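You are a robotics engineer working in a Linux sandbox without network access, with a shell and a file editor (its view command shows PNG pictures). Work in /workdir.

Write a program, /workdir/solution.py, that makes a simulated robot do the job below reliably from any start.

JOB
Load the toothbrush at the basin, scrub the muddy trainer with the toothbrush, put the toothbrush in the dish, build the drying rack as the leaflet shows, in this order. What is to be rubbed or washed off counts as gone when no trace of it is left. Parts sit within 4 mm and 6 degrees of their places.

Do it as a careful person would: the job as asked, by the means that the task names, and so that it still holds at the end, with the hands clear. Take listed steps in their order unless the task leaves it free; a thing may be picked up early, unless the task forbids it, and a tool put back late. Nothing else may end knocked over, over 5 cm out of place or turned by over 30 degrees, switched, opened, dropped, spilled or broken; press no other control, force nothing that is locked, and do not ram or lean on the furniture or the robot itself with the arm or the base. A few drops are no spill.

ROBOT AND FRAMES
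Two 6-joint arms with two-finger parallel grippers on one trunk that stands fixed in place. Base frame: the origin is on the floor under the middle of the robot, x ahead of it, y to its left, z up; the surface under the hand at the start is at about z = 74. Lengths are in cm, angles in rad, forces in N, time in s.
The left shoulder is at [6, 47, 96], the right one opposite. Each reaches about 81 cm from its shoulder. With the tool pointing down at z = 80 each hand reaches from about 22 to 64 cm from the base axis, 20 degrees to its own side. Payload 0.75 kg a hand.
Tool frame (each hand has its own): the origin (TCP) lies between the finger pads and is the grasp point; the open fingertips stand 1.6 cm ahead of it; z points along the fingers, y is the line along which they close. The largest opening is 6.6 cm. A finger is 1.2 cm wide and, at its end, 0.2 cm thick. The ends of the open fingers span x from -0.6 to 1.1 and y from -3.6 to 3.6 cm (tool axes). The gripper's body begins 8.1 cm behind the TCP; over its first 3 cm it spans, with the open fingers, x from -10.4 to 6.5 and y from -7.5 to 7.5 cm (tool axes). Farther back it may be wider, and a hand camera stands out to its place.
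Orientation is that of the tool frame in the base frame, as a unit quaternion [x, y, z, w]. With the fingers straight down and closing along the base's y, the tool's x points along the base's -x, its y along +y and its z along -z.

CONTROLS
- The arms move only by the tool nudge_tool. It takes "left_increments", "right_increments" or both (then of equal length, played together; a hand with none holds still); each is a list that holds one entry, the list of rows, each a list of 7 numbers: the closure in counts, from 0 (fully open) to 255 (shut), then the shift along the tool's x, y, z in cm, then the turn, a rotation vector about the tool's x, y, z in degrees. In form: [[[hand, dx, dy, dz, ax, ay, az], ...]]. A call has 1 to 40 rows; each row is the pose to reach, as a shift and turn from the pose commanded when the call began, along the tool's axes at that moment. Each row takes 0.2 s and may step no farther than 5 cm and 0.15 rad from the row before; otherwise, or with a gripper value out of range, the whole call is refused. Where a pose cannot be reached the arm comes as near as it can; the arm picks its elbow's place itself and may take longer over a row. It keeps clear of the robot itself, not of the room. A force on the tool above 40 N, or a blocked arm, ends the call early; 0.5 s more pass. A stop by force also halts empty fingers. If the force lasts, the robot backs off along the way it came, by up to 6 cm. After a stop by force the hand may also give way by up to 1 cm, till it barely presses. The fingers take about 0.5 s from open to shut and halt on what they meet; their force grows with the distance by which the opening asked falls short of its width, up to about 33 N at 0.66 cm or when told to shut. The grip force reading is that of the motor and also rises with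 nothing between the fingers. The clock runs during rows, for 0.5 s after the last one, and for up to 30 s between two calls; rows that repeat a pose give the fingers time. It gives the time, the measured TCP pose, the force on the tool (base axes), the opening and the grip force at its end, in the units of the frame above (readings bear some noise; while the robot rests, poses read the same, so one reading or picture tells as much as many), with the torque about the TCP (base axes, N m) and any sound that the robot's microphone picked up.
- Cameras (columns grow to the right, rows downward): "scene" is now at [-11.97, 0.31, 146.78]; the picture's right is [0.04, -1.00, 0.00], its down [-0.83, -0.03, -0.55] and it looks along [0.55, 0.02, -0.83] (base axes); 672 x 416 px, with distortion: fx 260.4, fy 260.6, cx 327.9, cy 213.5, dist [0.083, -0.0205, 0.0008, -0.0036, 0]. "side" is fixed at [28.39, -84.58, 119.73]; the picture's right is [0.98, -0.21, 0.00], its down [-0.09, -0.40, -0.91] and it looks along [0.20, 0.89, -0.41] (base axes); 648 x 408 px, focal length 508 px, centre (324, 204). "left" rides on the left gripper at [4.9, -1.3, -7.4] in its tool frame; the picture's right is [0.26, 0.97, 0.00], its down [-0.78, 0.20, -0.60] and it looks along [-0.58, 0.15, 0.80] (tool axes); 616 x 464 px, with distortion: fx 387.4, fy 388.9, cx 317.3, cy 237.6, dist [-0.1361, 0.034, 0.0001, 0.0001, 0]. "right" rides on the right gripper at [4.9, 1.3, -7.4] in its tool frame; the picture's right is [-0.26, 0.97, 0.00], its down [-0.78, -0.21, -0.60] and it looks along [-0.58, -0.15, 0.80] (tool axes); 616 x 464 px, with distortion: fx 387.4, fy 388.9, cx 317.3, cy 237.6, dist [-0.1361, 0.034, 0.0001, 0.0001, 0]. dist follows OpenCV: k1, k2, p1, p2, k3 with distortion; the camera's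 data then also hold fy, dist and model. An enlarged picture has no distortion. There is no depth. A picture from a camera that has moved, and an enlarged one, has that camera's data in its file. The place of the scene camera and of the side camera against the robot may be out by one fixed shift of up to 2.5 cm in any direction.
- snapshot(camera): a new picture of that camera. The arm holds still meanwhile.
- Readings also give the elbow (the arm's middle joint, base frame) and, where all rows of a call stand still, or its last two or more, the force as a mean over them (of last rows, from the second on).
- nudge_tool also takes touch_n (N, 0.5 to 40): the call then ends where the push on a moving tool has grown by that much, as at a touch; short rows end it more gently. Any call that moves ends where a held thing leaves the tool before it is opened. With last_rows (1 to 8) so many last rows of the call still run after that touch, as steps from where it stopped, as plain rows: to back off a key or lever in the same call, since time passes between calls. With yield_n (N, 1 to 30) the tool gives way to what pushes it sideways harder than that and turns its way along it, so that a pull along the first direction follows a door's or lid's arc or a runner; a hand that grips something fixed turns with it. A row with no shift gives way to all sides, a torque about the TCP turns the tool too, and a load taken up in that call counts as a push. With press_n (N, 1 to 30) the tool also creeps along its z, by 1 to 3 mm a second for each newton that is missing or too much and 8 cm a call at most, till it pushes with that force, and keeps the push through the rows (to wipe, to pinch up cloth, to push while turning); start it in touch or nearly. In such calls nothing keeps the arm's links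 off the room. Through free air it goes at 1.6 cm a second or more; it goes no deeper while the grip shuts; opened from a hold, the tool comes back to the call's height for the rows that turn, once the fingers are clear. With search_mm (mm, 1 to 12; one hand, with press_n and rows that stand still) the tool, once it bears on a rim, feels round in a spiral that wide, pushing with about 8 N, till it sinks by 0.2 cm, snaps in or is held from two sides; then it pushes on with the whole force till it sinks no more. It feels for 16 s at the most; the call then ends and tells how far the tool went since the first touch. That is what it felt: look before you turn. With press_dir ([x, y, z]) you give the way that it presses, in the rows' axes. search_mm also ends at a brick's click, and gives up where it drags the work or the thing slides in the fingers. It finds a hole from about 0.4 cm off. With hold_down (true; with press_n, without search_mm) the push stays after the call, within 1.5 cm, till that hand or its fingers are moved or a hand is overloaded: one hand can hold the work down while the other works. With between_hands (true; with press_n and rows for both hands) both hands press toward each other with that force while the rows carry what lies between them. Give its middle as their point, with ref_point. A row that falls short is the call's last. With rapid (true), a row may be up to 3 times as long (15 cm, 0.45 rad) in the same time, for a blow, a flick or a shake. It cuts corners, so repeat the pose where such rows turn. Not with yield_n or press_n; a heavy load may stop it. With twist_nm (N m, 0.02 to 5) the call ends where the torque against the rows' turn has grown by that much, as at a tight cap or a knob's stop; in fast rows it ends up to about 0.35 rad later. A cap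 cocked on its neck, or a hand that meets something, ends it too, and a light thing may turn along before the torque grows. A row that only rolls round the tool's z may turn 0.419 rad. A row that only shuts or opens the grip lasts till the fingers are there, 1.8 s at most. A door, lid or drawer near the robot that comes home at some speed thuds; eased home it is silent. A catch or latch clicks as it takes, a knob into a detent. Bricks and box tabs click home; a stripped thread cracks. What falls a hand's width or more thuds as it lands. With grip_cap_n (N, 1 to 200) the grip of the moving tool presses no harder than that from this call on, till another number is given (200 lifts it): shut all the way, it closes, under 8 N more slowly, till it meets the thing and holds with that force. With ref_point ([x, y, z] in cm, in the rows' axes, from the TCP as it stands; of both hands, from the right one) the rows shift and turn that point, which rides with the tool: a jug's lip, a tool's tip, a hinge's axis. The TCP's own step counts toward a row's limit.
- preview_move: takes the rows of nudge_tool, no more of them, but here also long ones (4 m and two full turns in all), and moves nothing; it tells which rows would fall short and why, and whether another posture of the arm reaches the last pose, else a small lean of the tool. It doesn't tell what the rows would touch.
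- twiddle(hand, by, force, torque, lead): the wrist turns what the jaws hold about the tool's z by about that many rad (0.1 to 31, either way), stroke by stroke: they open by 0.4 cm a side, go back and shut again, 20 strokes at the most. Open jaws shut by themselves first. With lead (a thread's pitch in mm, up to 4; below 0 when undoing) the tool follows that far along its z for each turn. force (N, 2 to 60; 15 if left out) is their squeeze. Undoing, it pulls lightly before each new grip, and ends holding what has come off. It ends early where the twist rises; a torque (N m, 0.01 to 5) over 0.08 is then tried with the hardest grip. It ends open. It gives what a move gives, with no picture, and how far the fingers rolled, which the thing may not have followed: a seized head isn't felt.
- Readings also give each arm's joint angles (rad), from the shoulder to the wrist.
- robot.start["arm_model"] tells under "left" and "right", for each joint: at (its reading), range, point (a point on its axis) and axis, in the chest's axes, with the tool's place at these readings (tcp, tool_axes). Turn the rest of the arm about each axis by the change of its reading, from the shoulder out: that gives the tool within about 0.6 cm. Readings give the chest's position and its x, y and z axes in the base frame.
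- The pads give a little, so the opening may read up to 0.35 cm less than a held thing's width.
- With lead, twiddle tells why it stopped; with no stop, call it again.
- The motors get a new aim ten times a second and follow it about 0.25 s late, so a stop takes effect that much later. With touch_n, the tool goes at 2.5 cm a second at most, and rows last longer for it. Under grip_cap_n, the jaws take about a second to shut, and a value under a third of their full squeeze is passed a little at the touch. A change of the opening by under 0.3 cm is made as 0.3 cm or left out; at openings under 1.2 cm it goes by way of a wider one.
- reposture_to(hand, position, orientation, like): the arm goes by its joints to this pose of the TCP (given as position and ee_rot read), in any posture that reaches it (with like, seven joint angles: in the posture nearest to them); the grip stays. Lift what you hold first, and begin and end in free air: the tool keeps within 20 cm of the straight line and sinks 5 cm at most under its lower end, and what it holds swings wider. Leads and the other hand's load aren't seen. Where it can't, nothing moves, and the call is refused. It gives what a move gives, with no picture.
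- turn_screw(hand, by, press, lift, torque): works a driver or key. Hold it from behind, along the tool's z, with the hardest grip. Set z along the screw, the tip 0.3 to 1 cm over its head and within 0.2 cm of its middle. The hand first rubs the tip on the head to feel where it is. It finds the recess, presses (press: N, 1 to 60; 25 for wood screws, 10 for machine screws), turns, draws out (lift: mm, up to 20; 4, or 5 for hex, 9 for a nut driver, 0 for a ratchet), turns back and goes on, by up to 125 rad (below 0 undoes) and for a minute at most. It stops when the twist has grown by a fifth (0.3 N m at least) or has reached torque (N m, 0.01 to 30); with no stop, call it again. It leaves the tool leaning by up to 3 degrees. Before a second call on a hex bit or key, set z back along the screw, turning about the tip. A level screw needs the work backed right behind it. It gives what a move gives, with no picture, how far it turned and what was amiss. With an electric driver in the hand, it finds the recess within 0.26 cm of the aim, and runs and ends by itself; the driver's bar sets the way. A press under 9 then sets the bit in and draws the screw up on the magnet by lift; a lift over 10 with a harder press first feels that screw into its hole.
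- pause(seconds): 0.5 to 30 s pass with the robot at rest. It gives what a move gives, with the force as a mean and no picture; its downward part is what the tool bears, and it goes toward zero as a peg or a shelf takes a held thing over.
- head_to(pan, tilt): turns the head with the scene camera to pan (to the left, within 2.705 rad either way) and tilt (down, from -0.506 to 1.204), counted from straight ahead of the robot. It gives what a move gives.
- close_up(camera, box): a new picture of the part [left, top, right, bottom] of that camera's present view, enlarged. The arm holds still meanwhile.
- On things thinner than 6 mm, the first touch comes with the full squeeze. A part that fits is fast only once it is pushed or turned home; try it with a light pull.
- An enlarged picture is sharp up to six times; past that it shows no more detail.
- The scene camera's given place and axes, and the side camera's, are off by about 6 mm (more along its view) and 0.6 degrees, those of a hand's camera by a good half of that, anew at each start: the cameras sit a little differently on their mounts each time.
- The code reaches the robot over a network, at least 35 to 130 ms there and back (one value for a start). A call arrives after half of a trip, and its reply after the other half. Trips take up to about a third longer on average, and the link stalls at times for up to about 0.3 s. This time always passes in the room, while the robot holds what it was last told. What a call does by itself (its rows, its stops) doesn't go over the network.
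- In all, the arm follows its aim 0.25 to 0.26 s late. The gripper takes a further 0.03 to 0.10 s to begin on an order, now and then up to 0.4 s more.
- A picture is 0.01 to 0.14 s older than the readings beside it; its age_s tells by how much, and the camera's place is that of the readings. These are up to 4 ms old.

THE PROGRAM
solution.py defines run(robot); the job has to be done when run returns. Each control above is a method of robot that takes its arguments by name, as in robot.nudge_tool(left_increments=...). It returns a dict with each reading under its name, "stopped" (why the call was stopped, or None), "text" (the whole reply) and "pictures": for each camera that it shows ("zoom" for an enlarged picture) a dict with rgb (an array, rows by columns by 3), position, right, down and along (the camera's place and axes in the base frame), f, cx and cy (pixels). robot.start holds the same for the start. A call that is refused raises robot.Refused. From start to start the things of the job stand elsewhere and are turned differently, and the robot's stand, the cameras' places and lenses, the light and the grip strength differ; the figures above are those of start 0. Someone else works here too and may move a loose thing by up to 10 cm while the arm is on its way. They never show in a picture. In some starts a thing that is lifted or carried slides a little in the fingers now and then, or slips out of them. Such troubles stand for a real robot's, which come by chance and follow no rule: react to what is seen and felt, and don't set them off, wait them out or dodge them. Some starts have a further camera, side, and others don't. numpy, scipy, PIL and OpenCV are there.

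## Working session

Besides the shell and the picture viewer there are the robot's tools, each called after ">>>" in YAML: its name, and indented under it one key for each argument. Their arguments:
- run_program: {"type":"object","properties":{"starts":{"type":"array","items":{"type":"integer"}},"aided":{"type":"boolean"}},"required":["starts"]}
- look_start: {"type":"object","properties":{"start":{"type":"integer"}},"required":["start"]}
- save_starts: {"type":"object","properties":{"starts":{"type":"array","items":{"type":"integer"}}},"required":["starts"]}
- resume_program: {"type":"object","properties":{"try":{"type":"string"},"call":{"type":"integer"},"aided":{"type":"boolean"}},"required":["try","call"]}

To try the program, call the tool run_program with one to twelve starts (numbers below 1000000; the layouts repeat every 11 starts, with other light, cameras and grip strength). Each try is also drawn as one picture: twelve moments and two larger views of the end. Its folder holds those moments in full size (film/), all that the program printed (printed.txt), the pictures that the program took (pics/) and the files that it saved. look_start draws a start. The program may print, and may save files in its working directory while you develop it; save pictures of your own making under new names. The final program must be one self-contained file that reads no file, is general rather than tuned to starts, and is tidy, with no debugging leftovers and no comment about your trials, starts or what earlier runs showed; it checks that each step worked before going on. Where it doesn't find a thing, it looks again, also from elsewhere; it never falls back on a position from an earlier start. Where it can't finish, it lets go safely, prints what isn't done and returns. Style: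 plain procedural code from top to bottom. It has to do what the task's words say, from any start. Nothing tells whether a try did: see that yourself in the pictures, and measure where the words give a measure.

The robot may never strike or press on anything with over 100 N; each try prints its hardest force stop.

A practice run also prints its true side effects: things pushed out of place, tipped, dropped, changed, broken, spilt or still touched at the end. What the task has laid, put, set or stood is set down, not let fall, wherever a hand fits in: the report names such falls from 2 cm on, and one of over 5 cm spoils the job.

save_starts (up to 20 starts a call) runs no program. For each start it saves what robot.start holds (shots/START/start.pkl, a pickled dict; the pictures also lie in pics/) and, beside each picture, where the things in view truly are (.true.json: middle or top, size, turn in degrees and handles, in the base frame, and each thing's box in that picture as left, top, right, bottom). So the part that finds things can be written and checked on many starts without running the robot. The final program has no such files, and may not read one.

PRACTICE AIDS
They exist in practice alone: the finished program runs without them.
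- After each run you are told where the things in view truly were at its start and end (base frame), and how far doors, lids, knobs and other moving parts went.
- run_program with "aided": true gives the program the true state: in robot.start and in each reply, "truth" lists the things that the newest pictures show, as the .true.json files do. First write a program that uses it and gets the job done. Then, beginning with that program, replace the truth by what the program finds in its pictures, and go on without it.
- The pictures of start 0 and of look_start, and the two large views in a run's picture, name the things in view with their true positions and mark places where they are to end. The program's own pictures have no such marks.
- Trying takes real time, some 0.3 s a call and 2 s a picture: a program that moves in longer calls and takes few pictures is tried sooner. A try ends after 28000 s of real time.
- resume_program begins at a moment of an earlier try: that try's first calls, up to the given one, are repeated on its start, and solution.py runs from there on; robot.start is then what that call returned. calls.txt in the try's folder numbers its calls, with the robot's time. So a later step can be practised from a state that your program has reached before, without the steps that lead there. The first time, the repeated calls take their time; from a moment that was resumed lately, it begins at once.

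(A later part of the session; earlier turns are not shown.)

```bash
cd /workdir/dev; cat p3_see.py p4_arm.py
```

```text
# ---------------------------------------------------------------- fitting shapes to pictures

def camera_pose(picture):
    u, _, vt = np.linalg.svd(np.array([picture['right'], picture['down'], picture['along']], float).T)
    return pose(picture['position'], u @ vt)


def white_of(rgb):
    """The colour of the bright, nearly colourless parts of a picture: mostly the table."""
    pixels = cv2.blur(rgb, (5, 5))[::4, ::4].reshape(-1, 3).astype(float) + 1
    pixels = pixels[pixels.min(1) > np.percentile(pixels.min(1), 80)]
    return np.median(pixels, axis=0)


def make_view(picture, body, mount, white=None):
    """A picture freed of distortion and colour cast; its camera lies at body['T'] @ mount."""
    rgb = picture['rgb']
    f, centre = np.array([picture['f'], picture.get('fy', picture['f'])]), np.array([picture['cx'], picture['cy']])
    image = rgb.astype(np.float32) / np.float32(white_of(rgb) if white is None else white)
    valid = np.ones(rgb.shape[:2], np.uint8)
    if 'dist' in picture:
        K = np.array([[f[0], 0, centre[0]], [0, f[1], centre[1]], [0, 0, 1]])
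        margin = 24 if picture['dist'][0] < 0 else 0
        centre = centre + margin
        wide = np.array([[f[0], 0, centre[0]], [0, f[1], centre[1]], [0, 0, 1]])
        size = (rgb.shape[1] + 2 * margin, rgb.shape[0] + 2 * margin)
        maps = cv2.initUndistortRectifyMap(K, np.array(picture['dist'], float), None, wide, size, cv2.CV_32FC1)
        image = cv2.remap(image, *maps, cv2.INTER_LINEAR, borderMode=cv2.BORDER_REPLICATE)
        valid = cv2.remap(valid, *maps, cv2.INTER_NEAREST)
    valid = cv2.erode(valid, np.ones((7, 7), np.uint8), borderValue=0) > 0
    return dict(image=cv2.GaussianBlur(image, (0, 0), 0.8), valid=valid, f=f, centre=centre, body=body, mount=mount)


def eye(view):
    return view['body']['T'] @ view['mount']


def project(view, points):
    local = apply(inverse(eye(view)), points)
    return local[..., :2] / np.maximum(local[..., 2:], 1e-3) * view['f'] + view['centre']


def rays(view, pixels):
    flat = (np.reshape(pixels, (-1, 2)) - view['centre']) / view['f']
    return np.c_[flat, np.ones(len(flat))] @ eye(view)[:3, :3].T


def on_level(view, pixels, z):
    origin, way = eye(view)[:3, 3], rays(view, pixels)
    return origin + way * ((z - origin[2]) / np.minimum(way[:, 2:], -1e-3))


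def sample(image, pixels, outside=0):
    pixels = np.float32(pixels)
    index = np.rint(pixels).astype(int)
    inside = (index >= 0).all(-1) & (index[..., 0] < image.shape[1]) & (index[..., 1] < image.shape[0])
    index[~inside] = 0
    return np.where(inside, image[index[..., 1], index[..., 0]], outside)


def paint(view, things):
    """Draws the things far to near. Gives each pixel's thing and tint, and the outlines of the convex pieces."""
    height, width = view['valid'].shape
    to_camera = inverse(eye(view))
    pieces = []
    for number, thing in enumerate(things):
        T = to_camera @ thing['T']
        for layer, tint, own in thing['shape']:
            local = apply(T, own)
            near = local[:, 2] < 1.0
            if near.all():
                continue
            if near.any():
                a, b = np.repeat(local[~near], near.sum(), 0), np.tile(local[near], ((~near).sum(), 1))
                local = np.r_[local[~near], a + (b - a) * (a[:, 2:] - 1.0) / (a[:, 2:] - b[:, 2:])]
            pixels = local[:, :2] / local[:, 2:] * view['f'] + view['centre']
            if (pixels.max(0) < 0).any() or (pixels.min(0) > (width, height)).any():
                continue
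            hull = cv2.convexHull(np.float32(pixels), returnPoints=False)[:, 0]
            pieces.append((int(layer), 8 * layer - length(local.mean(0)), number, tint, pixels[hull], local[hull]))
    pieces.sort(key=lambda piece: piece[:2])
    labels = np.full((height, width), -1, np.int32)
    for _, _, number, tint, pixels, _ in pieces:
        cv2.fillConvexPoly(labels, np.int32(np.rint(pixels * 16)), number * len(TINTS) + tint, shift=4)
    return labels, [piece[2:] for piece in pieces]


def outline(view, things, spacing=6.0):
    """Points along the visible borders of the things. Near ones have a stride of more than a pixel."""
    labels, pieces = paint(view, things)
    pieces = [piece for piece in pieces if piece[1] not in UNTRACED]
    if not pieces:
        return None
    number, tint = (np.concatenate([np.full(len(piece[2]), piece[k]) for piece in pieces]) for k in (0, 1))
    a, A = (np.concatenate([piece[k] for piece in pieces]) for k in (2, 3))
    b, B = (np.concatenate([np.roll(piece[k], -1, 0) for piece in pieces]) for k in (2, 3))
    size = np.linalg.norm(b - a, axis=1) + 1e-9
    count = np.clip(np.ceil(size / spacing), 1, 600).astype(int)
    edge = np.repeat(np.arange(len(a)), count)
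    s = ((np.arange(len(edge)) - np.repeat(np.cumsum(count) - count, count) + 0.5) / count[edge])[:, None]
    pixel = a[edge] + (b - a)[edge] * s
    normal = ((b - a) / size[:, None])[edge] @ np.array([[0, -1.0], [1, 0]])
    t = s * A[edge, 2:] / (s * A[edge, 2:] + (1 - s) * B[edge, 2:])
    place = apply(eye(view), A[edge] + (B - A)[edge] * t)
    number, tint = number[edge], tint[edge]
    keep = sample(view['valid'], pixel, False) & (sample(labels, pixel - normal, -1) == number * len(TINTS) + tint)
    for reach in (2.0, 3.5):
        beyond = sample(labels, pixel + reach * normal, -1)
        keep &= (beyond < 0) | ((beyond % len(TINTS) != tint) & ~np.isin(beyond % len(TINTS), MASKING))
    depth = (A[edge] + (B - A)[edge] * t)[:, 2]
    keep &= (tint != CLOTH) | (depth > 13)
    own = np.empty_like(place)
    for k, thing in enumerate(things):
        own[number == k] = apply(inverse(thing['T']), place[number == k])
    points = dict(number=number, tint=tint, own=own, pixel=pixel, normal=normal,
                  weight=np.minimum(size / count, spacing)[edge],
                  stride=np.maximum(view['f'][0] / depth / 18, 1))
    return {key: value[keep] for key, value in points.items()} if keep.any() else None


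def find_borders(view, points, span):
    """How many strides along each normal the picture has the border of that tint, and whether it has one."""
    steps = np.arange(-span - 1.0, span + 1.01, 0.5)
    where = np.float32(points['pixel'][:, None] + np.outer(points['stride'], steps)[..., None] * points['normal'][:, None])
    colours = cv2.remap(view['image'], where[..., 0], where[..., 1], cv2.INTER_LINEAR, borderMode=cv2.BORDER_REPLICATE)
    profile = np.einsum('nsc,nc->ns', colours, TINTS[points['tint'], :3])
    fall = (profile[:, :-2] - profile[:, 2:]) / TINTS[points['tint'], 3:]
    steps = steps[1:-1]
    peak = (fall[:, 1:-1] >= fall[:, :-2]) & (fall[:, 1:-1] > fall[:, 2:]) & (fall[:, 1:-1] > 1)
    merit = peak * np.minimum(fall[:, 1:-1], 6) * np.exp(-0.5 * (steps[1:-1] / (0.7 * span)) ** 2)
    best, rows = merit.argmax(1) + 1, np.arange(len(fall))
    before, top, after = fall[rows, best - 1], fall[rows, best], fall[rows, best + 1]
    shift = 0.25 * (before - after) / np.minimum(before - 2 * top + after, -1e-6)
    return steps[best] + np.clip(shift, -0.5, 0.5), merit.max(1) > 0


def fit(views, things, free, spans=(12, 8, 5, 3, 3), only=None):
    """Moves the free bodies, each given with the spread or covariance of its pose, till the outlines fit the pictures.

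    Gives, for each thing, the length of outline in view (pixels) and the share of it that fits, and the covariance.
    """
    bodies = [body for body, _ in free]
    start = [body['T'].copy() for body in bodies]
    prior = np.zeros((6 * len(free),) * 2)
    for k, (_, spread) in enumerate(free):
        cover = np.diag(spread ** 2) if spread.ndim == 1 else spread
        prior[6 * k:6 * k + 6, 6 * k:6 * k + 6] = np.linalg.inv(cover + 1e-10 * np.eye(6))
    slot = {id(body): 6 * k for k, body in enumerate(bodies)}
    used = np.array([only is None or any(thing is one for one in only) for thing in things])
    normal_matrix = prior
    for span in spans:
        seen, good, terms = np.zeros((len(things), len(TINTS))), np.zeros((len(things), len(TINTS))), []
        for view in views:
            points = outline(view, things)
            if points is None:
                continue
            offset, found = find_borders(view, points, span)
            np.add.at(seen, (points['number'], points['tint']), points['weight'])
            np.add.at(good, (points['number'], points['tint']), points['weight'] * (found & (np.abs(offset) < 1.8)))
            found &= used[points['number']]
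            points = {key: value[found] for key, value in points.items()}
            terms.append((view, points, points['pixel'] + (offset[found] * points['stride'])[:, None] * points['normal']))
        for _ in range(3 if free else 0):
            normal_matrix = prior
            pull = prior @ np.concatenate([gap(body['T'], T) for body, T in zip(bodies, start)])
            for view, points, target in terms:
                miss, rows, depth = border_terms(view, things, points, target, slot)
                noise = np.hypot(0.6, np.where(points['tint'] == CLOTH, 0.08, 0.02) * view['f'][0] / depth)
                doubtful = miss / np.maximum(0.3 * span * points['stride'], noise)
                trust = points['weight'] / 40 / noise ** 2 / (1 + doubtful ** 2) ** (1 if span > 9 else 2)
                normal_matrix = normal_matrix + (rows.T * trust) @ rows
                pull = pull + rows.T @ (trust * miss)
            step = np.linalg.solve(normal_matrix, pull)
            for k, body in enumerate(bodies):
                body['T'] = moved(body['T'], step[6 * k:6 * k + 6])
    share = np.minimum(good.sum(1) / (seen.sum(1) + 1), ((good + 20) / (seen + 20)).min(1) + 0.15)
    return dict(seen=seen.sum(1), share=share, cover=np.linalg.inv(normal_matrix) if free else None)


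def border_terms(view, things, points, target, slot):
    """Each border point's miss in pixels, and how the bodies' steps change it."""
    poses = np.array([thing['T'] for thing in things])[points['number']]
    place = np.einsum('nij,nj->ni', poses[:, :3, :3], points['own']) + poses[:, :3, 3]
    camera = eye(view)
    local = apply(inverse(camera), place)
    flat, depth = local[:, :2] / local[:, 2:], local[:, 2]
    miss = ((target - flat * view['f'] - view['centre']) * points['normal']).sum(1)
    scaled = points['normal'] * view['f'] / depth[:, None]
    way = np.c_[scaled, -(scaled * flat).sum(1)] @ camera[:3, :3].T
    rows = np.zeros((len(place), 6 * len(slot)))
    for k, thing in enumerate(things):
        if id(thing) in slot:
            mine, at = points['number'] == k, slot[id(thing)]
            rows[mine, at:at + 6] += np.c_[way[mine], np.cross(place[mine] - thing['T'][:3, 3], way[mine])]
    if id(view['body']) in slot:
        at = slot[id(view['body'])]
        rows[:, at:at + 6] -= np.c_[way, np.cross(place - view['body']['T'][:3, 3], way)]
    return miss, rows, depth


# ---------------------------------------------------------------- the arms

LOWEST = np.array([-2.95, -1.7, 0.2, -2.95, 0.2, -2.95])
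HIGHEST = np.array([2.95, 1.15, 2.95, 2.95, 2.1, 2.95])
MOST_STRETCH = 59.3
FRICTION = np.array([0.2, 1.07, 0.5, 0.2, 0.27, 0.21]) * DEG
LEAST_MOVE = np.array([0.04, 0.04, 0.05, 0.1, 0.1, 0.15]) * DEG
# How far the six joint readings, the shoulder's place and its tilt may be out.
ERROR_SPREAD = np.r_[[3 * DEG] * 6, [1.5] * 3, [0.5 * DEG] * 2]
OPEN = 6.6


def read_tool(reply, hand):
    return pose(reply[hand + '_position'], Rotation.from_quat(reply[hand + '_ee_rot']).as_matrix())


def new_arm(hand, start):
    mount = inverse(read_tool(start, hand)) @ camera_pose(start['pictures'][hand])
    return dict(hand=hand, errors=np.zeros(11), cover=np.diag(ERROR_SPREAD ** 2), looks=[], mount=mount, order=None,
                edges=np.array([-FRICTION, FRICTION]), opening=OPEN, held=None, parked=False)


def take_readings(world, reply):
    """Keeps each arm's joint angles, sharpened by the finer reading of the tool's pose, and its jaws' width."""
    weights = 1 / np.r_[[0.015] * 3, [0.0008] * 3]
    for hand, arm in world['arms'].items():
        q = np.delete(reply[hand + '_joint angles'], 2)
        A = jacobian(hand, q) * weights[:, None]
        miss = gap(chain(hand, q)[0], read_tool(reply, hand)) * weights
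        arm['q'] = q + np.linalg.solve(A.T @ A + np.eye(6) / 0.0007 ** 2, A.T @ miss)
        arm['width'] = reply[hand + '_gripper_width']
        if arm['held']:
            arm['held']['T'] = tool(arm) @ inverse(arm['grasp'])
    return reply


def footing(arm):
    errors, centre = arm['errors'], shoulder(arm['hand'])
    return pose(centre + errors[6:9], turn([errors[9], errors[10], 0])) @ pose(-centre)


def tool(arm, q=None):
    """Where the tool truly is at these joint readings."""
    return footing(arm) @ chain(arm['hand'], (arm['q'] if q is None else q) + arm['errors'][:6])[0]


def joints_to(arm, T):
    """The joint readings at which the tool truly is at T, or as near as it gets."""
    return joints_for(arm['hand'], inverse(footing(arm)) @ T) - arm['errors'][:6]


def ease(arm, T):
    """How well the arm reaches T: under 0 not at all, 1 with room to spare."""
    q = joints_to(arm, T)
    as_read = length(UPPER_ARM + ry(q[2] - np.pi / 2)[:, 0] * FOREARM)
    reach = max(as_read, stretch(arm['hand'], inverse(footing(arm)) @ T))
    return min((MOST_STRETCH - reach) / 4, (q - LOWEST).min() / 0.3, (HIGHEST - q).min() / 0.3, 1.0)


def error_terms(arm, q):
    """How the tool's pose changes with each of the arm's errors."""
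    J = jacobian(arm['hand'], q + arm['errors'][:6])
    lever = tool(arm, q)[:3, 3] - shoulder(arm['hand'])
    return np.c_[J, np.eye(6)[:, :3], np.r_[np.cross(np.eye(3)[:2], lever).T, np.eye(3)[:, :2]]]


def calibrate(arm):
    """Fits the arm's errors to all that its camera has seen, the latest look counting most."""
    for _ in range(4):
        normal_matrix, pull = np.diag(ERROR_SPREAD ** -2.0), -arm['errors'] / ERROR_SPREAD ** 2
        for age, look in enumerate(arm['looks'][::-1]):
            slack = np.r_[[0.07] * 3, [0.15 * DEG] * 3] * (1 + age / 10 if age else 0.2)
            trust = np.linalg.inv(look['cover'] + np.diag(slack ** 2))
            miss, A = gap(tool(arm, look['q']), look['T']), error_terms(arm, look['q'])
            trust /= np.sqrt(1 + miss @ trust @ miss / 30)
            normal_matrix, pull = normal_matrix + A.T @ trust @ A, pull + A.T @ trust @ miss
        arm['errors'] = arm['errors'] + np.linalg.solve(normal_matrix, pull)
    arm['cover'] = np.linalg.inv(normal_matrix)


def doubt(arm, q):
    """The spread of the tool's true pose at these readings."""
    A = error_terms(arm, q)
    return np.sqrt(np.diag(A @ arm['cover'] @ A.T))


def sag(q):
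    """How far the arm's own weight holds each joint from its order."""
    fore = q[1] + q[2] - np.pi / 2
    out = np.cos(q[4]) * np.cos(fore) - np.sin(q[4]) * np.cos(q[3]) * np.sin(fore)
    down = np.sin(q[4]) * np.cos(fore) + np.cos(q[4]) * np.cos(q[3]) * np.sin(fore)
    return -DEG * np.array([0, 1.2 * np.sin(q[1] + 0.2) + 0.68 * np.cos(fore) + 0.33 * out, 0.37 * np.cos(fore), 0,
                            0.3 * (np.cos(q[4]) * np.cos(q[3]) * np.cos(fore) - np.sin(q[4]) * np.sin(fore)), 0])


def closure(opening):
    return float(np.interp(opening, [0, 2.51, 4.48, OPEN], [255, 160, 80, 0]))


def swing_to(world, arm, q):
    """Goes by the joints through free air; after it the arm's order is known."""
    T = chain(arm['hand'], q)[0]
    take_readings(world, world['robot'].reposture_to(
        hand=arm['hand'], position=T[:3, 3].tolist(), orientation=Rotation.from_matrix(T[:3, :3]).as_quat().tolist(),
        like=np.insert(q, 2, 0).tolist()))
    arm['order'] = q


def send(world, arm, orders, **options):
    """Plays joint orders as rows."""
    hand, poses = arm['hand'], [chain(arm['hand'], arm['order'])[0]]
    steps = [arm['order']]
    for order in orders:
        step = gap(poses[-1], chain(hand, order)[0])
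        count = int(max(length(step[:3]) / 4.2, length(step[3:]) / 0.13)) + 1
        for q in np.linspace(steps[-1], order, count + 1)[1:]:
            steps.append(q)
            poses.append(chain(hand, q)[0])
    arm['parked'] = False
    for first in range(0, len(poses) - 1, 40):
        local = [inverse(poses[first]) @ T for T in poses[first + 1:first + 41]]
        rows = [[closure(arm['opening']), *T[:3, 3].tolist(), *(turn_of(T[:3, :3]) / DEG).tolist()] for T in local]
        reply = take_readings(world, world['robot'].nudge_tool(**{hand + '_increments': [rows]}, **options))
        arm['order'] = arm['q'] + sag(arm['q']) if reply['stopped'] else steps[first + len(rows)]
        if arm['held'] and arm['width'] < 0.4 * arm['held_width']:
            name, arm['held'] = arm['held']['name'], None
            raise Mishap('the %s has slipped out of the fingers' % name)
        if reply['stopped']:
            raise Mishap('the %s arm was stopped: %s' % (hand, reply['stopped']))


def follow(world, arm, path, pace=2.5, learn=True):
    """Leads the arm along a list of joint readings, at so many cm a row, against its weight and friction."""
    start = arm['q']
    path = np.array([start, *path])
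    if np.abs(np.diff(path, axis=0)).max() > 0.8:
        raise Mishap("the %s arm's joints don't allow that way" % arm['hand'])
    poses = [chain(arm['hand'], q)[0] for q in path]
    steps = np.array([gap(a, b) for a, b in zip(poses, poses[1:])])
    rows = np.max([np.linalg.norm(steps[:, :3], axis=1) / pace, np.linalg.norm(steps[:, 3:], axis=1) / pace * 20,
                   np.abs(np.diff(path, axis=0)).max(1) / pace * 20], axis=0)
    along = np.r_[0, np.cumsum(rows + 1e-9)]
    count = int(along[-1] + 2 * min(along[-1], 1.5)) + 1
    ramp = np.minimum(np.minimum(np.arange(count) + 1, np.arange(count, 0, -1) - 0.5), 3)
    goals = np.array([np.interp(np.cumsum(ramp) / ramp.sum() * along[-1], along, joint) for joint in path.T]).T
    lag, turning, way, orders = arm['order'] - start - sag(start), start.copy(), np.zeros(6), []
    for q in goals:
        moving = np.abs(q - turning) > LEAST_MOVE
        way = np.where(moving, np.sign(q - turning), way)
        turning = np.where(moving, q, turning)
        lag = np.where(way > 0, arm['edges'][1], np.where(way < 0, arm['edges'][0], lag))
        orders.append(q + sag(q) + lag)
    send(world, arm, orders)
    if learn:
        change = np.clip(path[-1] - arm['q'], -0.6 * DEG, 0.6 * DEG) * np.abs(way)
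        arm['edges'] += change * np.where([way < 0, way > 0], 0.5, 0.2)


def line(arm, goal, start=None):
    """The joint readings along the straight way to the goal."""
    start = tool(arm) if start is None else start
    step = gap(start, goal)
    count = int(max(length(step[:3]), length(step[3:]) * 20)) + 1
    return [joints_to(arm, moved(start, step * k / count)) for k in range(1, count + 1)]


def settle(world, arm, goal, within):
    """Corrects what friction has left, till the tool is within so many cm of the goal."""
    for _ in range(6):
        miss = gap(tool(arm), goal)
        if max(length(miss[:3]), length(miss[3:]) * 10) < within:
            return
        if length(miss[3:]) > 25 * DEG:
            raise Mishap('the %s hand is turned too far from its aim' % arm['hand'])
        follow(world, arm, line(arm, goal), 1.0)


def set_jaws(world, arm, opening, **options):
    arm['opening'] = opening
    send(world, arm, [arm['order']] * 2, **options)
```

```bash
cd /workdir/dev; cat p5_find.py p6_plan.py p7_ready.py
```

```text
# ---------------------------------------------------------------- finding the things

# Colours against the table's white: the logarithms of red over green, of blue over green and of green.
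COLOURS = ((TEAL, (-.65, .01, -.42)), (TEAL, (-.9, .02, -.8)), (TEAL, (-.4, .01, -.3)), (WOOD, (.17, -.33, -.45)),
           (CLOTH, (-.3, .33, -1)), (CLOTH, (-.15, .15, -1.15)), (RED, (.55, -.12, -.88)), (RED, (.3, -.05, -.7)),
           (YELLOW, (.16, -1.1, -.26)), (GREEN, (-.66, -.39, -.6)), (GREEN, (-.35, -.25, -.45)),
           (SOLE, (-.12, .01, -1.1)), (GREY, (-.07, .06, -.5)), (GREY, (-.08, .08, -.8)), (PLAIN, (0, 0, 0)),
           (PLAIN, (0, -.04, -.35)), (PLAIN, (0, -.1, -.7)), (PLAIN, (0, 0, -1.2)), (PLAIN, (0, 0, -1.9)),
           (PLAIN, (-.2, -.15, -.35)))


def new_things():
    """Each thing's kind, shape and the pose in which it lies about, over its own spot of the table."""
    flat = np.eye(4)
    lying = pose([0, 0, 0.6], rx(np.pi / 2)) @ pose([0, 0, -8.25])
    table = (('tray', 'tray', tray_shape(), flat), ('basin', 'basin', basin_shape(), flat),
             ('dish', 'dish', dish_shape(), flat), ('toothbrush', 'brush', brush_shape(), pose([0, 0, 2.03])),
             ('left trainer', 'trainer', trainer_shape(1), flat), ('right trainer', 'trainer', trainer_shape(-1), flat),
             ('frame1', 'frame', frame_shape(), lying), ('frame2', 'frame', frame_shape(), lying),
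             ('rail1', 'rail', rail_shape(), pose([0, 0, 0.9])), ('rail2', 'rail', rail_shape(), pose([0, 0, 0.9])),
             ('left insole', 'insole', insole_shape(1), pose([0, 0, 1.6])),
             ('right insole', 'insole', insole_shape(-1), pose([0, 0, 1.6])))
    return {name: dict(name=name, kind=kind, shape=shape, lying=rest, side=-1 if 'right' in name else 1, T=None,
                       flat=True, lost=False)
            for name, kind, shape, rest in table}


def plan_view(views, scale=4.0):
    """The pictures of one camera as if it looked straight down, so that a thing looks alike wherever it lies."""
    place = eye(views[0])[:3, 3]
    plan = dict(body=dict(T=pose(place, np.array([[0, -1.0, 0], [-1, 0, 0], [0, 0, -1]]))), mount=np.eye(4),
                f=np.full(2, scale * (place[2] - TABLE)), centre=scale * np.array([85 - place[1], 98 - place[0]]))
    size = (int(82 * scale), int(165 * scale))
    ground = on_level(plan, np.mgrid[:size[0], :size[1]][::-1].transpose(1, 2, 0), TABLE).reshape(*size, 3)
    plan['image'], plan['valid'] = np.ones((*size, 3), np.float32), np.zeros(size, bool)
    for view in views:
        pixels = np.float32(project(view, ground))
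        valid = sample(view['valid'], pixels, False)
        plan['image'][valid] = cv2.remap(view['image'], pixels[..., 0], pixels[..., 1], cv2.INTER_LINEAR)[valid]
        plan['valid'] |= valid
    plan['valid'] &= ground[..., 0] > DECK_X + (DECK_X - place[0]) * (DECK_Z - TABLE) / (place[2] - DECK_Z) + 1
    plan['image'] /= np.median(plan['image'][plan['valid'] & (np.abs(ground[..., 1]) < 55)
                                             & (plan['image'].min(-1) > 0.8)], axis=0)
    white = plan['valid'] & (plan['image'].min(-1) > 0.72) & (np.ptp(plan['image'], axis=-1) < 0.07)
    patches, _ = ndimage.label(ndimage.binary_opening(white, iterations=3))
    areas = np.bincount(patches.ravel())
    top = np.argwhere((patches > 0) & (areas[patches] > 0.1 * areas[1:].max(initial=0)))
    plan['valid'][:, :max(top[:, 1].min(initial=size[1]) - 4, 0)] = False
    plan['valid'][:, top[:, 1].max(initial=0) + 4:] = False
    return plan


def likeness(view):
    """For each tint, how like it each pixel is, from -1 to 1; 0 where the picture tells nothing."""
    logs = np.log(np.maximum(view['image'], 0) + 0.02)
    colours = np.stack([logs[..., 0] - logs[..., 1], logs[..., 2] - logs[..., 1], logs[..., 1] * 0.3], -1)
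    far = np.stack([np.linalg.norm(colours - np.float32(colour) * (1, 1, 0.3), axis=-1) for _, colour in COLOURS])
    tints = np.array([tint for tint, _ in COLOURS])
    return {tint: np.float32(np.clip((far[tints != tint].min(0) - far[tints == tint].min(0)) / 0.05, -1, 1)
                             * view['valid']) for tint in set(tints) - {PLAIN}}


def match(plan, maps, thing, T, reach):
    """How well the thing, turned as at T, fits the plan at best within so many cm of T, and its pose there."""
    scale = plan['f'][0] / (eye(plan)[2, 3] - TABLE)
    corners = project(plan, apply(T, np.concatenate([piece[2] for piece in thing['shape']])))
    low, high = np.int32(corners.min(0) - 1.5 * scale), np.int32(corners.max(0) + 1.5 * scale)
    window = dict(plan, centre=plan['centre'] - low, valid=np.ones((high - low)[::-1], bool))
    labels, total = paint(window, [dict(thing, T=T)])[0], 0
    labels[labels == LIT] = GREY
    slack = int(reach * scale)
    for tint in set(np.unique(labels)) & set(maps):
        inside = np.uint8(labels == tint)
        around = cv2.dilate(inside, np.ones((int(scale) * 2 + 1,) * 2, np.uint8)) * (labels < 0)
        template = np.float32(inside - 0.4 * around * inside.sum() / max(around.sum(), 1))
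        area = cv2.warpAffine(maps[tint], np.float32([[1, 0, slack - low[0]], [0, 1, slack - low[1]]]),
                              tuple((high - low + 2 * slack).tolist()), flags=cv2.INTER_NEAREST)
        total = total + cv2.matchTemplate(area, template, cv2.TM_CCORR)
    row, column = np.unravel_index(total.argmax(), total.shape)
    shift = np.array([slack - row, slack - column, 0]) / scale * (eye(plan)[2, 3] - T[2, 3]) / (eye(plan)[2, 3] - TABLE)
    return total.max() / np.isin(labels, list(maps)).sum() / 1.4, moved(T, shift)


def spot(plan, maps, thing, near=(50, 0), reach=70):
    """Searches the plan for the thing lying about. Gives how well it fits, up to 1, and its pose."""
    rough = dict(plan, f=plan['f'] / 2, centre=(plan['centre'] - 0.5) / 2)
    small = {tint: cv2.resize(plane, None, fx=0.5, fy=0.5, interpolation=cv2.INTER_AREA) for tint, plane in maps.items()}
    period = dict(basin=1, tray=90, dish=180, rail=180).get(thing['kind'], 360)
    found = [match(rough, small, thing, pose([*near, TABLE], rz(yaw * DEG)) @ thing['lying'], reach)
             for yaw in np.arange(0, period, 6) - period // 2]
    found = [match(plan, maps, thing, T, 5) for _, T in sorted(found, key=lambda pair: -pair[0])[:6]]
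    T = max(found, key=lambda pair: pair[0])[1]
    return max((match(plan, maps, thing, moved(T, [0, 0, 0, 0, 0, yaw * DEG]), 1.5) for yaw in range(-5, 6)),
               key=lambda pair: pair[0])


def strike_out(plan, maps, things):
    """Takes what these things cover out of the maps."""
    covered = cv2.dilate(np.uint8(paint(plan, things)[0] >= 0), np.ones((3, 3), np.uint8)) > 0
    for plane in maps.values():
        plane[covered] = np.minimum(plane[covered], -0.3)


def roughly(view, things, body, cover):
    """Brings a body, known to that covariance, to where the things' colours fall on those of the picture."""
    labels, pieces = paint(view, things)
    random, maps = np.random.default_rng(0), likeness(view)
    places, tints = [], []
    for number, tint, pixels, corners in pieces:
        if tint in maps and (body is view['body'] or body is things[number]):
            count = int(np.sqrt(min(cv2.contourArea(np.float32(pixels)), 40000)) / 3) + 1
            inner = apply(eye(view), random.dirichlet(np.full(len(corners), 1.2 / len(corners)), count) @ corners)
            inner = inner[sample(labels, project(view, inner), -1) == number * len(TINTS) + tint]
            places += list(inner)
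            tints += [tint] * len(inner)
    if len(places) < 20:
        return
    chosen = random.permutation(len(places))[:600]
    places, tints = np.array(places)[chosen], np.array(tints)[chosen]
    centre, mean, spread, camera = body['T'][:3, 3], np.zeros(6), cover, inverse(eye(view))
    for blur in (10, 8, 6, 5, 4, 3, 2, 2):
        steps = random.multivariate_normal(mean, spread, 700)
        turns = Rotation.from_rotvec(steps[:, 3:]).as_matrix()
        if body is view['body']:
            trial = (places - centre - steps[:, None, :3]) @ turns + centre
        else:
            trial = (places - centre) @ turns.transpose(0, 2, 1) + centre + steps[:, None, :3]
        local = apply(camera, trial)
        pixels = local[..., :2] / np.maximum(local[..., 2:], 1) * view['f'] + view['centre']
        score = sum(sample(cv2.GaussianBlur(maps[tint], (0, 0), blur), pixels[:, tints == tint], -0.2).sum(1)
                    for tint in set(tints)) / len(places)
        score -= 0.002 * np.einsum('ni,ij,nj->n', steps, np.linalg.inv(cover), steps)
        best = steps[np.argsort(-score)[:40]]
        mean, spread = best.mean(0), 1.3 * np.cov(best.T) + 0.001 * cover
    body['T'] = moved(body['T'], mean)


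# ---------------------------------------------------------------- looking

ON_TABLE = np.array([1, 1, 0, 0, 0, 4 * DEG])
SCENE_SPREAD = np.r_[[1.5] * 3, [0.7 * DEG] * 3]


def known(world):
    return [thing for thing in world['things'].values() if thing['T'] is not None]


def corners_of(thing, T=None):
    return apply(thing['T'] if T is None else T, np.concatenate([piece[2] for piece in thing['shape']]))


def arm_shape(arm):
    """The whole arm as pieces in the base frame."""
    T, places = tool(arm), apply(footing(arm), chain(arm['hand'], arm['q'] + arm['errors'][:6])[1])
    ball = np.r_[box(*[(-2.8, 2.8)] * 3), 4.3 * np.eye(3), -4.3 * np.eye(3)]
    links = [np.r_[a + ball * size, b + ball] for a, b, size in ((places[1] - (0, 0, 8), places[1], 2),
                                                                 (places[1], places[2], 1.2), (*places[2:4], 1.5))]
    return [(3, HIDING, points) for points in links + [
        apply(T, piece[2]) for piece in hand_shape() + finger_shape(arm['width'], HIDING)]]


def screen(view, shapes, margin):
    """Marks what these shapes hide, and so many pixels around it, as unseen."""
    hidden = np.uint8(paint(view, shapes)[0] >= 0)
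    view['valid'] = view['valid'] & (cv2.dilate(hidden, np.ones((2 * margin + 1,) * 2, np.uint8)) == 0)
    return view


def scene_view(world, points=None):
    """The scene camera's picture; of the given points, an enlarged one."""
    scene, robot = world['scene'], world['robot']
    if points is None:
        picture = robot.snapshot(camera='scene')['pictures']['scene']
    else:
        lens = scene['lens']
        K = np.array([[lens['f'], 0, lens['cx']], [0, lens.get('fy', lens['f']), lens['cy']], [0, 0, 1]])
        pixels = cv2.projectPoints(apply(inverse(scene['T']), points), np.zeros(3), np.zeros(3), K,
                                   np.array(lens.get('dist', np.zeros(5)), float))[0][:, 0]
        size = np.array(lens['rgb'].shape[1::-1], float)
        half = size * np.clip(((np.ptp(pixels, axis=0) + 10) / size).max(), 1 / 6, 1) / 2
        middle = np.clip((pixels.min(0) + pixels.max(0)) / 2, half, size - half)
        picture = robot.close_up(camera='scene', box=np.r_[middle - half, middle + half].tolist())['pictures']['zoom']
    view = make_view(picture, scene, np.eye(4))
    deck = dict(T=np.eye(4), shape=[(3, HIDING, box((0, DECK_X + 0.4), (-70, 70), [DECK_Z]))])
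    arms = [dict(T=np.eye(4), shape=arm_shape(arm)) for arm in world['arms'].values()]
    return screen(view, arms + [deck], int(view['f'][0] / 200))


def hand_view(world, arm, picture=None, q=None):
    picture = picture or world['robot'].snapshot(camera=arm['hand'])['pictures'][arm['hand']]
    q = arm['q'] if q is None else q
    view = make_view(picture, dict(T=tool(arm, q), q=q), arm['mount'])
    others = [dict(T=np.eye(4), shape=arm_shape(other)) for other in world['arms'].values() if other is not arm]
    return screen(view, others + [dict(T=view['body']['T'], shape=finger_shape(arm['width'], HIDING))], 5)


def spans_for(view, spread):
    """Search widths in pixels, from one that covers this spread of a hand's pose down to the finest."""
    widest = np.clip(3 * view['f'][0] * (spread[:3].max() / 20 + spread[3:].max()), 6, 24)
    return [span for span in (24, 16, 10, 6, 4, 3) if span <= widest * 1.3]


def localise(world, arm, view):
    """Finds the hand's true pose from the things in its picture and learns from it. Tells whether they fitted."""
    body, things = view['body'], known(world)
    body['T'] = tool(arm, body['q'])
    A = error_terms(arm, body['q'])
    cover = A @ arm['cover'] @ A.T + np.diag(np.r_[[0.15] * 3, [0.3 * DEG] * 3] ** 2)
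    spread = np.sqrt(np.diag(cover))
    if spread[:3].max() > 0.6:
        roughly(view, things, body, cover)
    steady = [thing for thing in things if thing is not arm['held']]
    spans = spans_for(view, spread)
    fit([view], things, [(body, spread)], spans[:-2], only=[thing for thing in steady if thing['kind'] != 'tray'])
    result = fit([view], things, [(body, np.r_[[1] * 3, [2 * DEG] * 3])], (6, 4, 3), only=steady)
    seen = result['seen'] * [thing is not arm['held'] for thing in things]
    note('localise', arm['hand'], gap(tool(arm, body['q']), body['T']) * [1, 1, 1, 57, 57, 57], seen.sum(), seen @ result['share'] / (seen.sum() + 1))
    if seen.sum() < 500 or seen @ result['share'] < 0.7 * seen.sum():
        body['T'] = tool(arm, body['q'])
        return False
    arm['looks'].append(dict(q=body['q'], T=body['T'], cover=result['cover']))
    calibrate(arm)
    return True


def line_up(world, view):
    """Shifts the scene camera, and all that it has found, so that the deck's dark edge is seen where it is."""
    xs = DECK_X + np.arange(-5, 5, 0.1)
    pixels = project(view, box(xs, range(-40, 41, 2), [DECK_Z])).reshape(len(xs), -1, 2)
    light = ndimage.gaussian_filter1d(np.median(sample(view['image'].mean(-1), pixels), axis=1), 2)
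    for body in [world['scene']] + known(world):
        body['T'] = moved(body['T'], [DECK_X - xs[np.diff(light).argmax()], 0, 0])


def survey(world):
    """Finds all the things, and the scene camera's true pose by their sizes. Gives the names of those not found."""
    things, scene = world['things'], world['scene']
    line_up(world, scene_view(world))
    whole = world['view'] = scene_view(world)
    plan = plan_view([whole])
    maps = likeness(plan)
    for thing in things.values():
        score, thing['T'] = spot(plan, maps, thing)
        strike_out(plan, maps, [thing])
        if score < 0.2:
            thing['T'] = None
    found = known(world)
    views = [scene_view(world, corners_of(thing)) for thing in found]
    fit(views, found, [(thing, ON_TABLE) for thing in found if thing['kind'] != 'tray'], (20, 14, 8))
    for kind in ('trainer', 'insole'):
        pair = [thing for thing in found if thing['kind'] == kind]
        own = [view for view, thing in zip(views, found) if thing['kind'] == kind]
        poses = max((refitted(own, pair, order) for order in ([T['T'] for T in pair], [T['T'] for T in pair[::-1]])),
                    key=lambda trial: trial[0])[1]
        for thing, T in zip(pair, poses):
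            thing['T'] = T
    free = [(thing, ON_TABLE) for thing in found if thing['kind'] != 'tray'] + [(scene, SCENE_SPREAD)]
    fit(views, found, free, (12, 8, 5), only=[thing for thing, _ in free])
    if things['tray']['T'] is not None:
        seat_tray(views[:1], things['tray'])
    result = fit(views, found, [(thing, ON_TABLE) for thing in found] + [(scene, SCENE_SPREAD)], (5, 4, 3, 3))
    note('survey', result['share'])
    line_up(world, whole)
    for thing, share in zip(found, result['share']):
        if share < 0.55:
            thing['T'] = None
    return [name for name, thing in things.items() if thing['T'] is None]


def refitted(views, things, poses):
    """How well the things fit from these poses on, and where they end."""
    trial = [dict(thing, T=T) for thing, T in zip(things, poses)]
    if not trial:
        return 0, []
    result = fit(views, trial, [(thing, ON_TABLE) for thing in trial], (12, 8, 5, 3, 2))
    note('refit', result['share'])
    return result['share'].mean(), [thing['T'] for thing in trial]


def seat_tray(views, tray):
    """The tray's ribs repeat and its outline is square, so it is fitted from several poses."""
    starts = [tray['T'] @ pose([x, 0, 0], rz(yaw)) for yaw in (0, np.pi / 2) for x in (0, -0.8, 0.8)]
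    T = max((refitted(views, [tray], [T]) for T in starts), key=lambda trial: trial[0])[1][0]
    tray['T'] = T if T[0, 0] > 0 else T @ pose(R=rz(np.pi))


# ---------------------------------------------------------------- keeping clear

CELL, GRID_LOW, GRID_SIZE = 0.25, np.array([-20.0, -100.0]), (520, 800)


def cells(points):
    return (np.asarray(points)[..., :2] - GRID_LOW) / CELL


def skin(shape, spacing):
    """Points spread along the edges and over the faces of a shape's pieces."""
    points = []
    for _, _, corners in shape:
        for a, b, c in corners[ConvexHull(corners, qhull_options='QJ').simplices]:
            count = int(max(length(b - a), length(c - a), length(c - b)) / spacing * 1.5) + 1
            i, j = np.nonzero(np.add.outer(*[np.arange(count + 1)] * 2) <= count)
            points.append(a + np.outer(i, b - a) / count + np.outer(j, c - a) / count)
    points = np.concatenate(points)
    return points[np.unique(np.rint(points / spacing), axis=0, return_index=True)[1]]


BODY_SKIN = skin(hand_shape(), 1.5)
FINGER_SKIN = skin(finger_shape(0, HIDING)[2:], 0.45)


def solid(thing):
    """The thing as pieces with flat tops, in its own frame; the dish and the basin are hollow."""
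    if thing['kind'] == 'dish':
        return [box((-11, 11), (-4, 4), [0.4])] + [piece for k in (-1, 1) for piece in (
            box((-11.2, 11.2), (k * 3.6, k * 4), [1.6]), box((k * 10.8, k * 11.2), (-4, 4), [1.6]))]
    if thing['kind'] == 'basin':
        return [np.c_[np.r_[ring(inner, 24)[[k - 1, k]], ring(7.6, 24)[[k - 1, k]]], np.full(4, z)]
                for inner, z in ((0, 0.5), (4.4, 1.5), (5.6, 3.4), (6.5, 6.1)) for k in range(24)]
    return [piece[2] for piece in thing['shape']]


def heights(world, without=(), margin=0.25):
    """A map of how high things stand, each widened by the margin."""
    pieces = [box((-20, DECK_X), (-70, 70), [DECK_Z])]
    pieces += [np.c_[ring(11) + shoulder(hand)[:2], np.full(16, 103)] for hand in SIDE] + world['fixtures']
    for thing in known(world):
        if not any(thing is other for other in without):
            pieces += [apply(thing['T'], points) for points in solid(thing)]
    top = np.full(GRID_SIZE, TABLE, np.float32)
    for piece in sorted(pieces, key=lambda points: points[:, 2].max()):
        hull = cv2.convexHull(np.int32(np.rint(cells(piece)[:, ::-1] * 8)))
        cv2.fillConvexPoly(top, hull, float(piece[:, 2].max()), shift=3)
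    size = 2 * int(margin / CELL) + 1
    return cv2.dilate(top, cv2.getStructuringElement(cv2.MORPH_ELLIPSE, (size, size)))


def add_rest(world, thing):
    """A toothbrush or insole that lies raised lies on its rest, which has to be kept clear of."""
    if thing['kind'] == 'brush' and thing['T'][2, 3] > TABLE + 1.6:
        T, shape = thing['T'] @ pose([-1.92, 0, -2.03]), brush_rest_shape()
    elif thing['kind'] == 'insole' and thing['T'][2, 3] > TABLE + 1:
        T, shape = thing['T'] @ pose([1.7, -5.7 * thing['side'], -1.6]), insole_rest_shape()
    else:
        return
    world['fixtures'] += [apply(T, piece[2]) for piece in shape]


def above(top, points):
    """How far the lowest of the points is over the map."""
    return float((points[..., 2] - sample(top, cells(points)[..., ::-1], TABLE)).min())


def finger_points(opening):
    one = FINGER_SKIN + (0, opening / 2, 0)
    return np.r_[one, one * (1, -1, 1)]


def arm_points(arm, q):
    """The gripper's body and the underside of the forearm, in the base frame."""
    T, places, _ = chain(arm['hand'], q + arm['errors'][:6])
    fore = np.linspace(places[2], places[3], 12)[:, None] + box((-2.5, 2.5), (-2.5, 2.5), [-3.8])
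    return apply(footing(arm), np.r_[apply(T, BODY_SKIN), fore.reshape(-1, 3)])


def load_points(arm):
    """The fingers and what they hold, in the tool's frame."""
    points = finger_points(arm['opening'] if arm['held'] is None else arm['width'])[::3]
    if arm['held']:
        points = np.r_[points, apply(inverse(arm['grasp']), arm['held']['skin'])]
    return points


def within_reach(arm, T):
    """T, drawn toward the shoulder as far as the arm needs."""
    own = inverse(footing(arm)) @ T
    way = own[:3, 3] - own[:3, 2] * WRIST_TO_TCP - shoulder(arm['hand'])
    return moved(T, -way / length(way) * max(0, length(way) - MOST_STRETCH + 0.5))


def route(world, arm, goal):
    """A way by the joints to the goal, as low as keeps clear of everything; None where there is none."""
    top, load, start = heights(world, [arm['held']], 1.5), load_points(arm), tool(arm)
    other = next(other for other in world['arms'].values() if other is not arm)
    other = cKDTree(np.r_[arm_points(other, other['q']), apply(tool(other), load_points(other))])
    best, best_room = None, 0.2
    for level in (0, *range(78, 122, 3)):
        ends = [within_reach(arm, raised(T, max(level - T[2, 3], 0))) for T in (start, goal)]
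        a, b = (np.clip(joints_to(arm, T), LOWEST, HIGHEST) for T in ends)
        across = np.linspace(a, b, int(max(np.abs(b - a).max() / 0.06, length(gap(*ends)[:3]) / 1.5)) + 2)
        room = np.inf
        for q in across:
            points = np.r_[arm_points(arm, q), apply(tool(arm, q), load)]
            room = min(room, above(top, points), other.query(points[::4], distance_upper_bound=9)[0].min() - 3)
            if room < best_room:
                break
        else:
            rise = line(arm, ends[0]) if level > start[2, 3] else []
            best_room, best = room, (rise, list(across), line(arm, goal, ends[1]))
            if room > 2:
                break
    return best and [np.clip(q, LOWEST, HIGHEST) for part in best for q in part]


def travel(world, arm, goal, pace=3.0):
    path = route(world, arm, goal)
    if path is None:
        raise Mishap('no clear way for the %s arm' % arm['hand'])
    follow(world, arm, path, pace)


def glide(world, arm, goal, pace=1.5, learn=True):
    """A short, straight move."""
    if length(gap(tool(arm), goal)[3:]) > 25 * DEG:
        raise Mishap('the %s hand is turned too far from its aim' % arm['hand'])
    follow(world, arm, line(arm, within_reach(arm, goal)), pace, learn)


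# ---------------------------------------------------------------- getting ready

def parking(arm):
    return pose([27, -62 * SIDE[arm['hand']], 108], aim(0))


def new_world(robot):
    picture = robot.start['pictures']['scene']
    world = dict(robot=robot, things=new_things(), fixtures=[], wet=False,
                 scene=dict(T=camera_pose(picture), lens=picture),
                 arms={hand: new_arm(hand, robot.start) for hand in SIDE})
    for thing in world['things'].values():
        thing['skin'] = skin(thing['shape'], 1.0 if thing['kind'] in ('trainer', 'insole', 'tray', 'basin') else 0.5)
        thing['grasps'] = grasps_of(thing)
    take_readings(world, robot.start)
    return world


def lookouts(world, arm):
    """Poses high over the things, unlike each other, from which the hand's camera sees many of them."""
    random, top = np.random.default_rng(0), heights(world, margin=5)
    marks = np.concatenate([apply(thing['T'], thing['skin'][np.linspace(0, len(thing['skin']) - 1, 12).astype(int)])
                            for thing in known(world)])
    found = []
    while len(found) < 300:
        place = random.uniform([26, -55, 90], [58, 55, 102])
        T = pose(place, aim(*random.uniform([-70, -25, -25], [70, 25, 25]) + [35 * SIDE[arm['hand']], 0, 0]))
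        if ease(arm, T) > 0.6 and above(top, apply(T, np.r_[BODY_SKIN, FINGER_SKIN])) > 7:
            local = apply(inverse(T @ arm['mount']), marks)
            x, y = (local[:, :2] / np.maximum(local[:, 2:], 1e-3)).T
            found.append((((np.abs(x) < 0.7) & (y > -0.55) & (y < 0.1) & (local[:, 2] < 45)).sum(), T))
    found = [T for _, T in sorted(found, key=lambda pair: -pair[0])[:150]]
    chosen = found[:1]
    while len(chosen) < 6:
        chosen.append(max(found, key=lambda T: min(
            length((joints_to(arm, T) - joints_to(arm, other)) * (2, 2, 1.5, 1, 1, 0.4)) for other in chosen)))
    return chosen


def learn_arm(world, arm):
    """Looks at the things from several poses, to learn where the hand's camera and the tool truly are."""
    pictures = []
    for T in lookouts(world, arm):
        swing_to(world, arm, joints_to(arm, T))
        pictures.append((world['robot'].snapshot(camera=arm['hand'])['pictures'][arm['hand']], arm['q']))
    swing_to(world, arm, joints_to(arm, parking(arm)))
    arm['parked'] = True
    mount = dict(T=arm['mount'])
    fingers = dict(T=np.eye(4), shape=[piece for piece in finger_shape(arm['width'], BLACK)])
    result = fit([make_view(picture, mount, np.eye(4)) for picture, _ in pictures], [fingers],
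                 [(mount, np.r_[[0.3] * 3, [0.25 * DEG] * 3])], (30, 20, 12, 6, 3, 3))
    note('mount', gap(arm['mount'], mount['T']), result['share'])
    arm['mount'] = mount['T']
    views = [hand_view(world, arm, picture, q) for picture, q in pictures]
    for _ in range(2):
        views = [view for view in views if not localise(world, arm, view)]
    note('errors', arm['errors'] * np.r_[[57] * 6, 1, 1, 1, 57, 57])
    if len(arm['looks']) < 3:
        raise Mishap("the %s hand's camera doesn't see the things" % arm['hand'])


def get_ready(world):
    for arm in world['arms'].values():
        swing_to(world, arm, joints_to(arm, parking(arm)))
    missing = survey(world)
    if missing:
        raise Mishap('not found: ' + ', '.join(missing))
    for thing in world['things'].values():
        add_rest(world, thing)
    for arm in world['arms'].values():
        learn_arm(world, arm)
```

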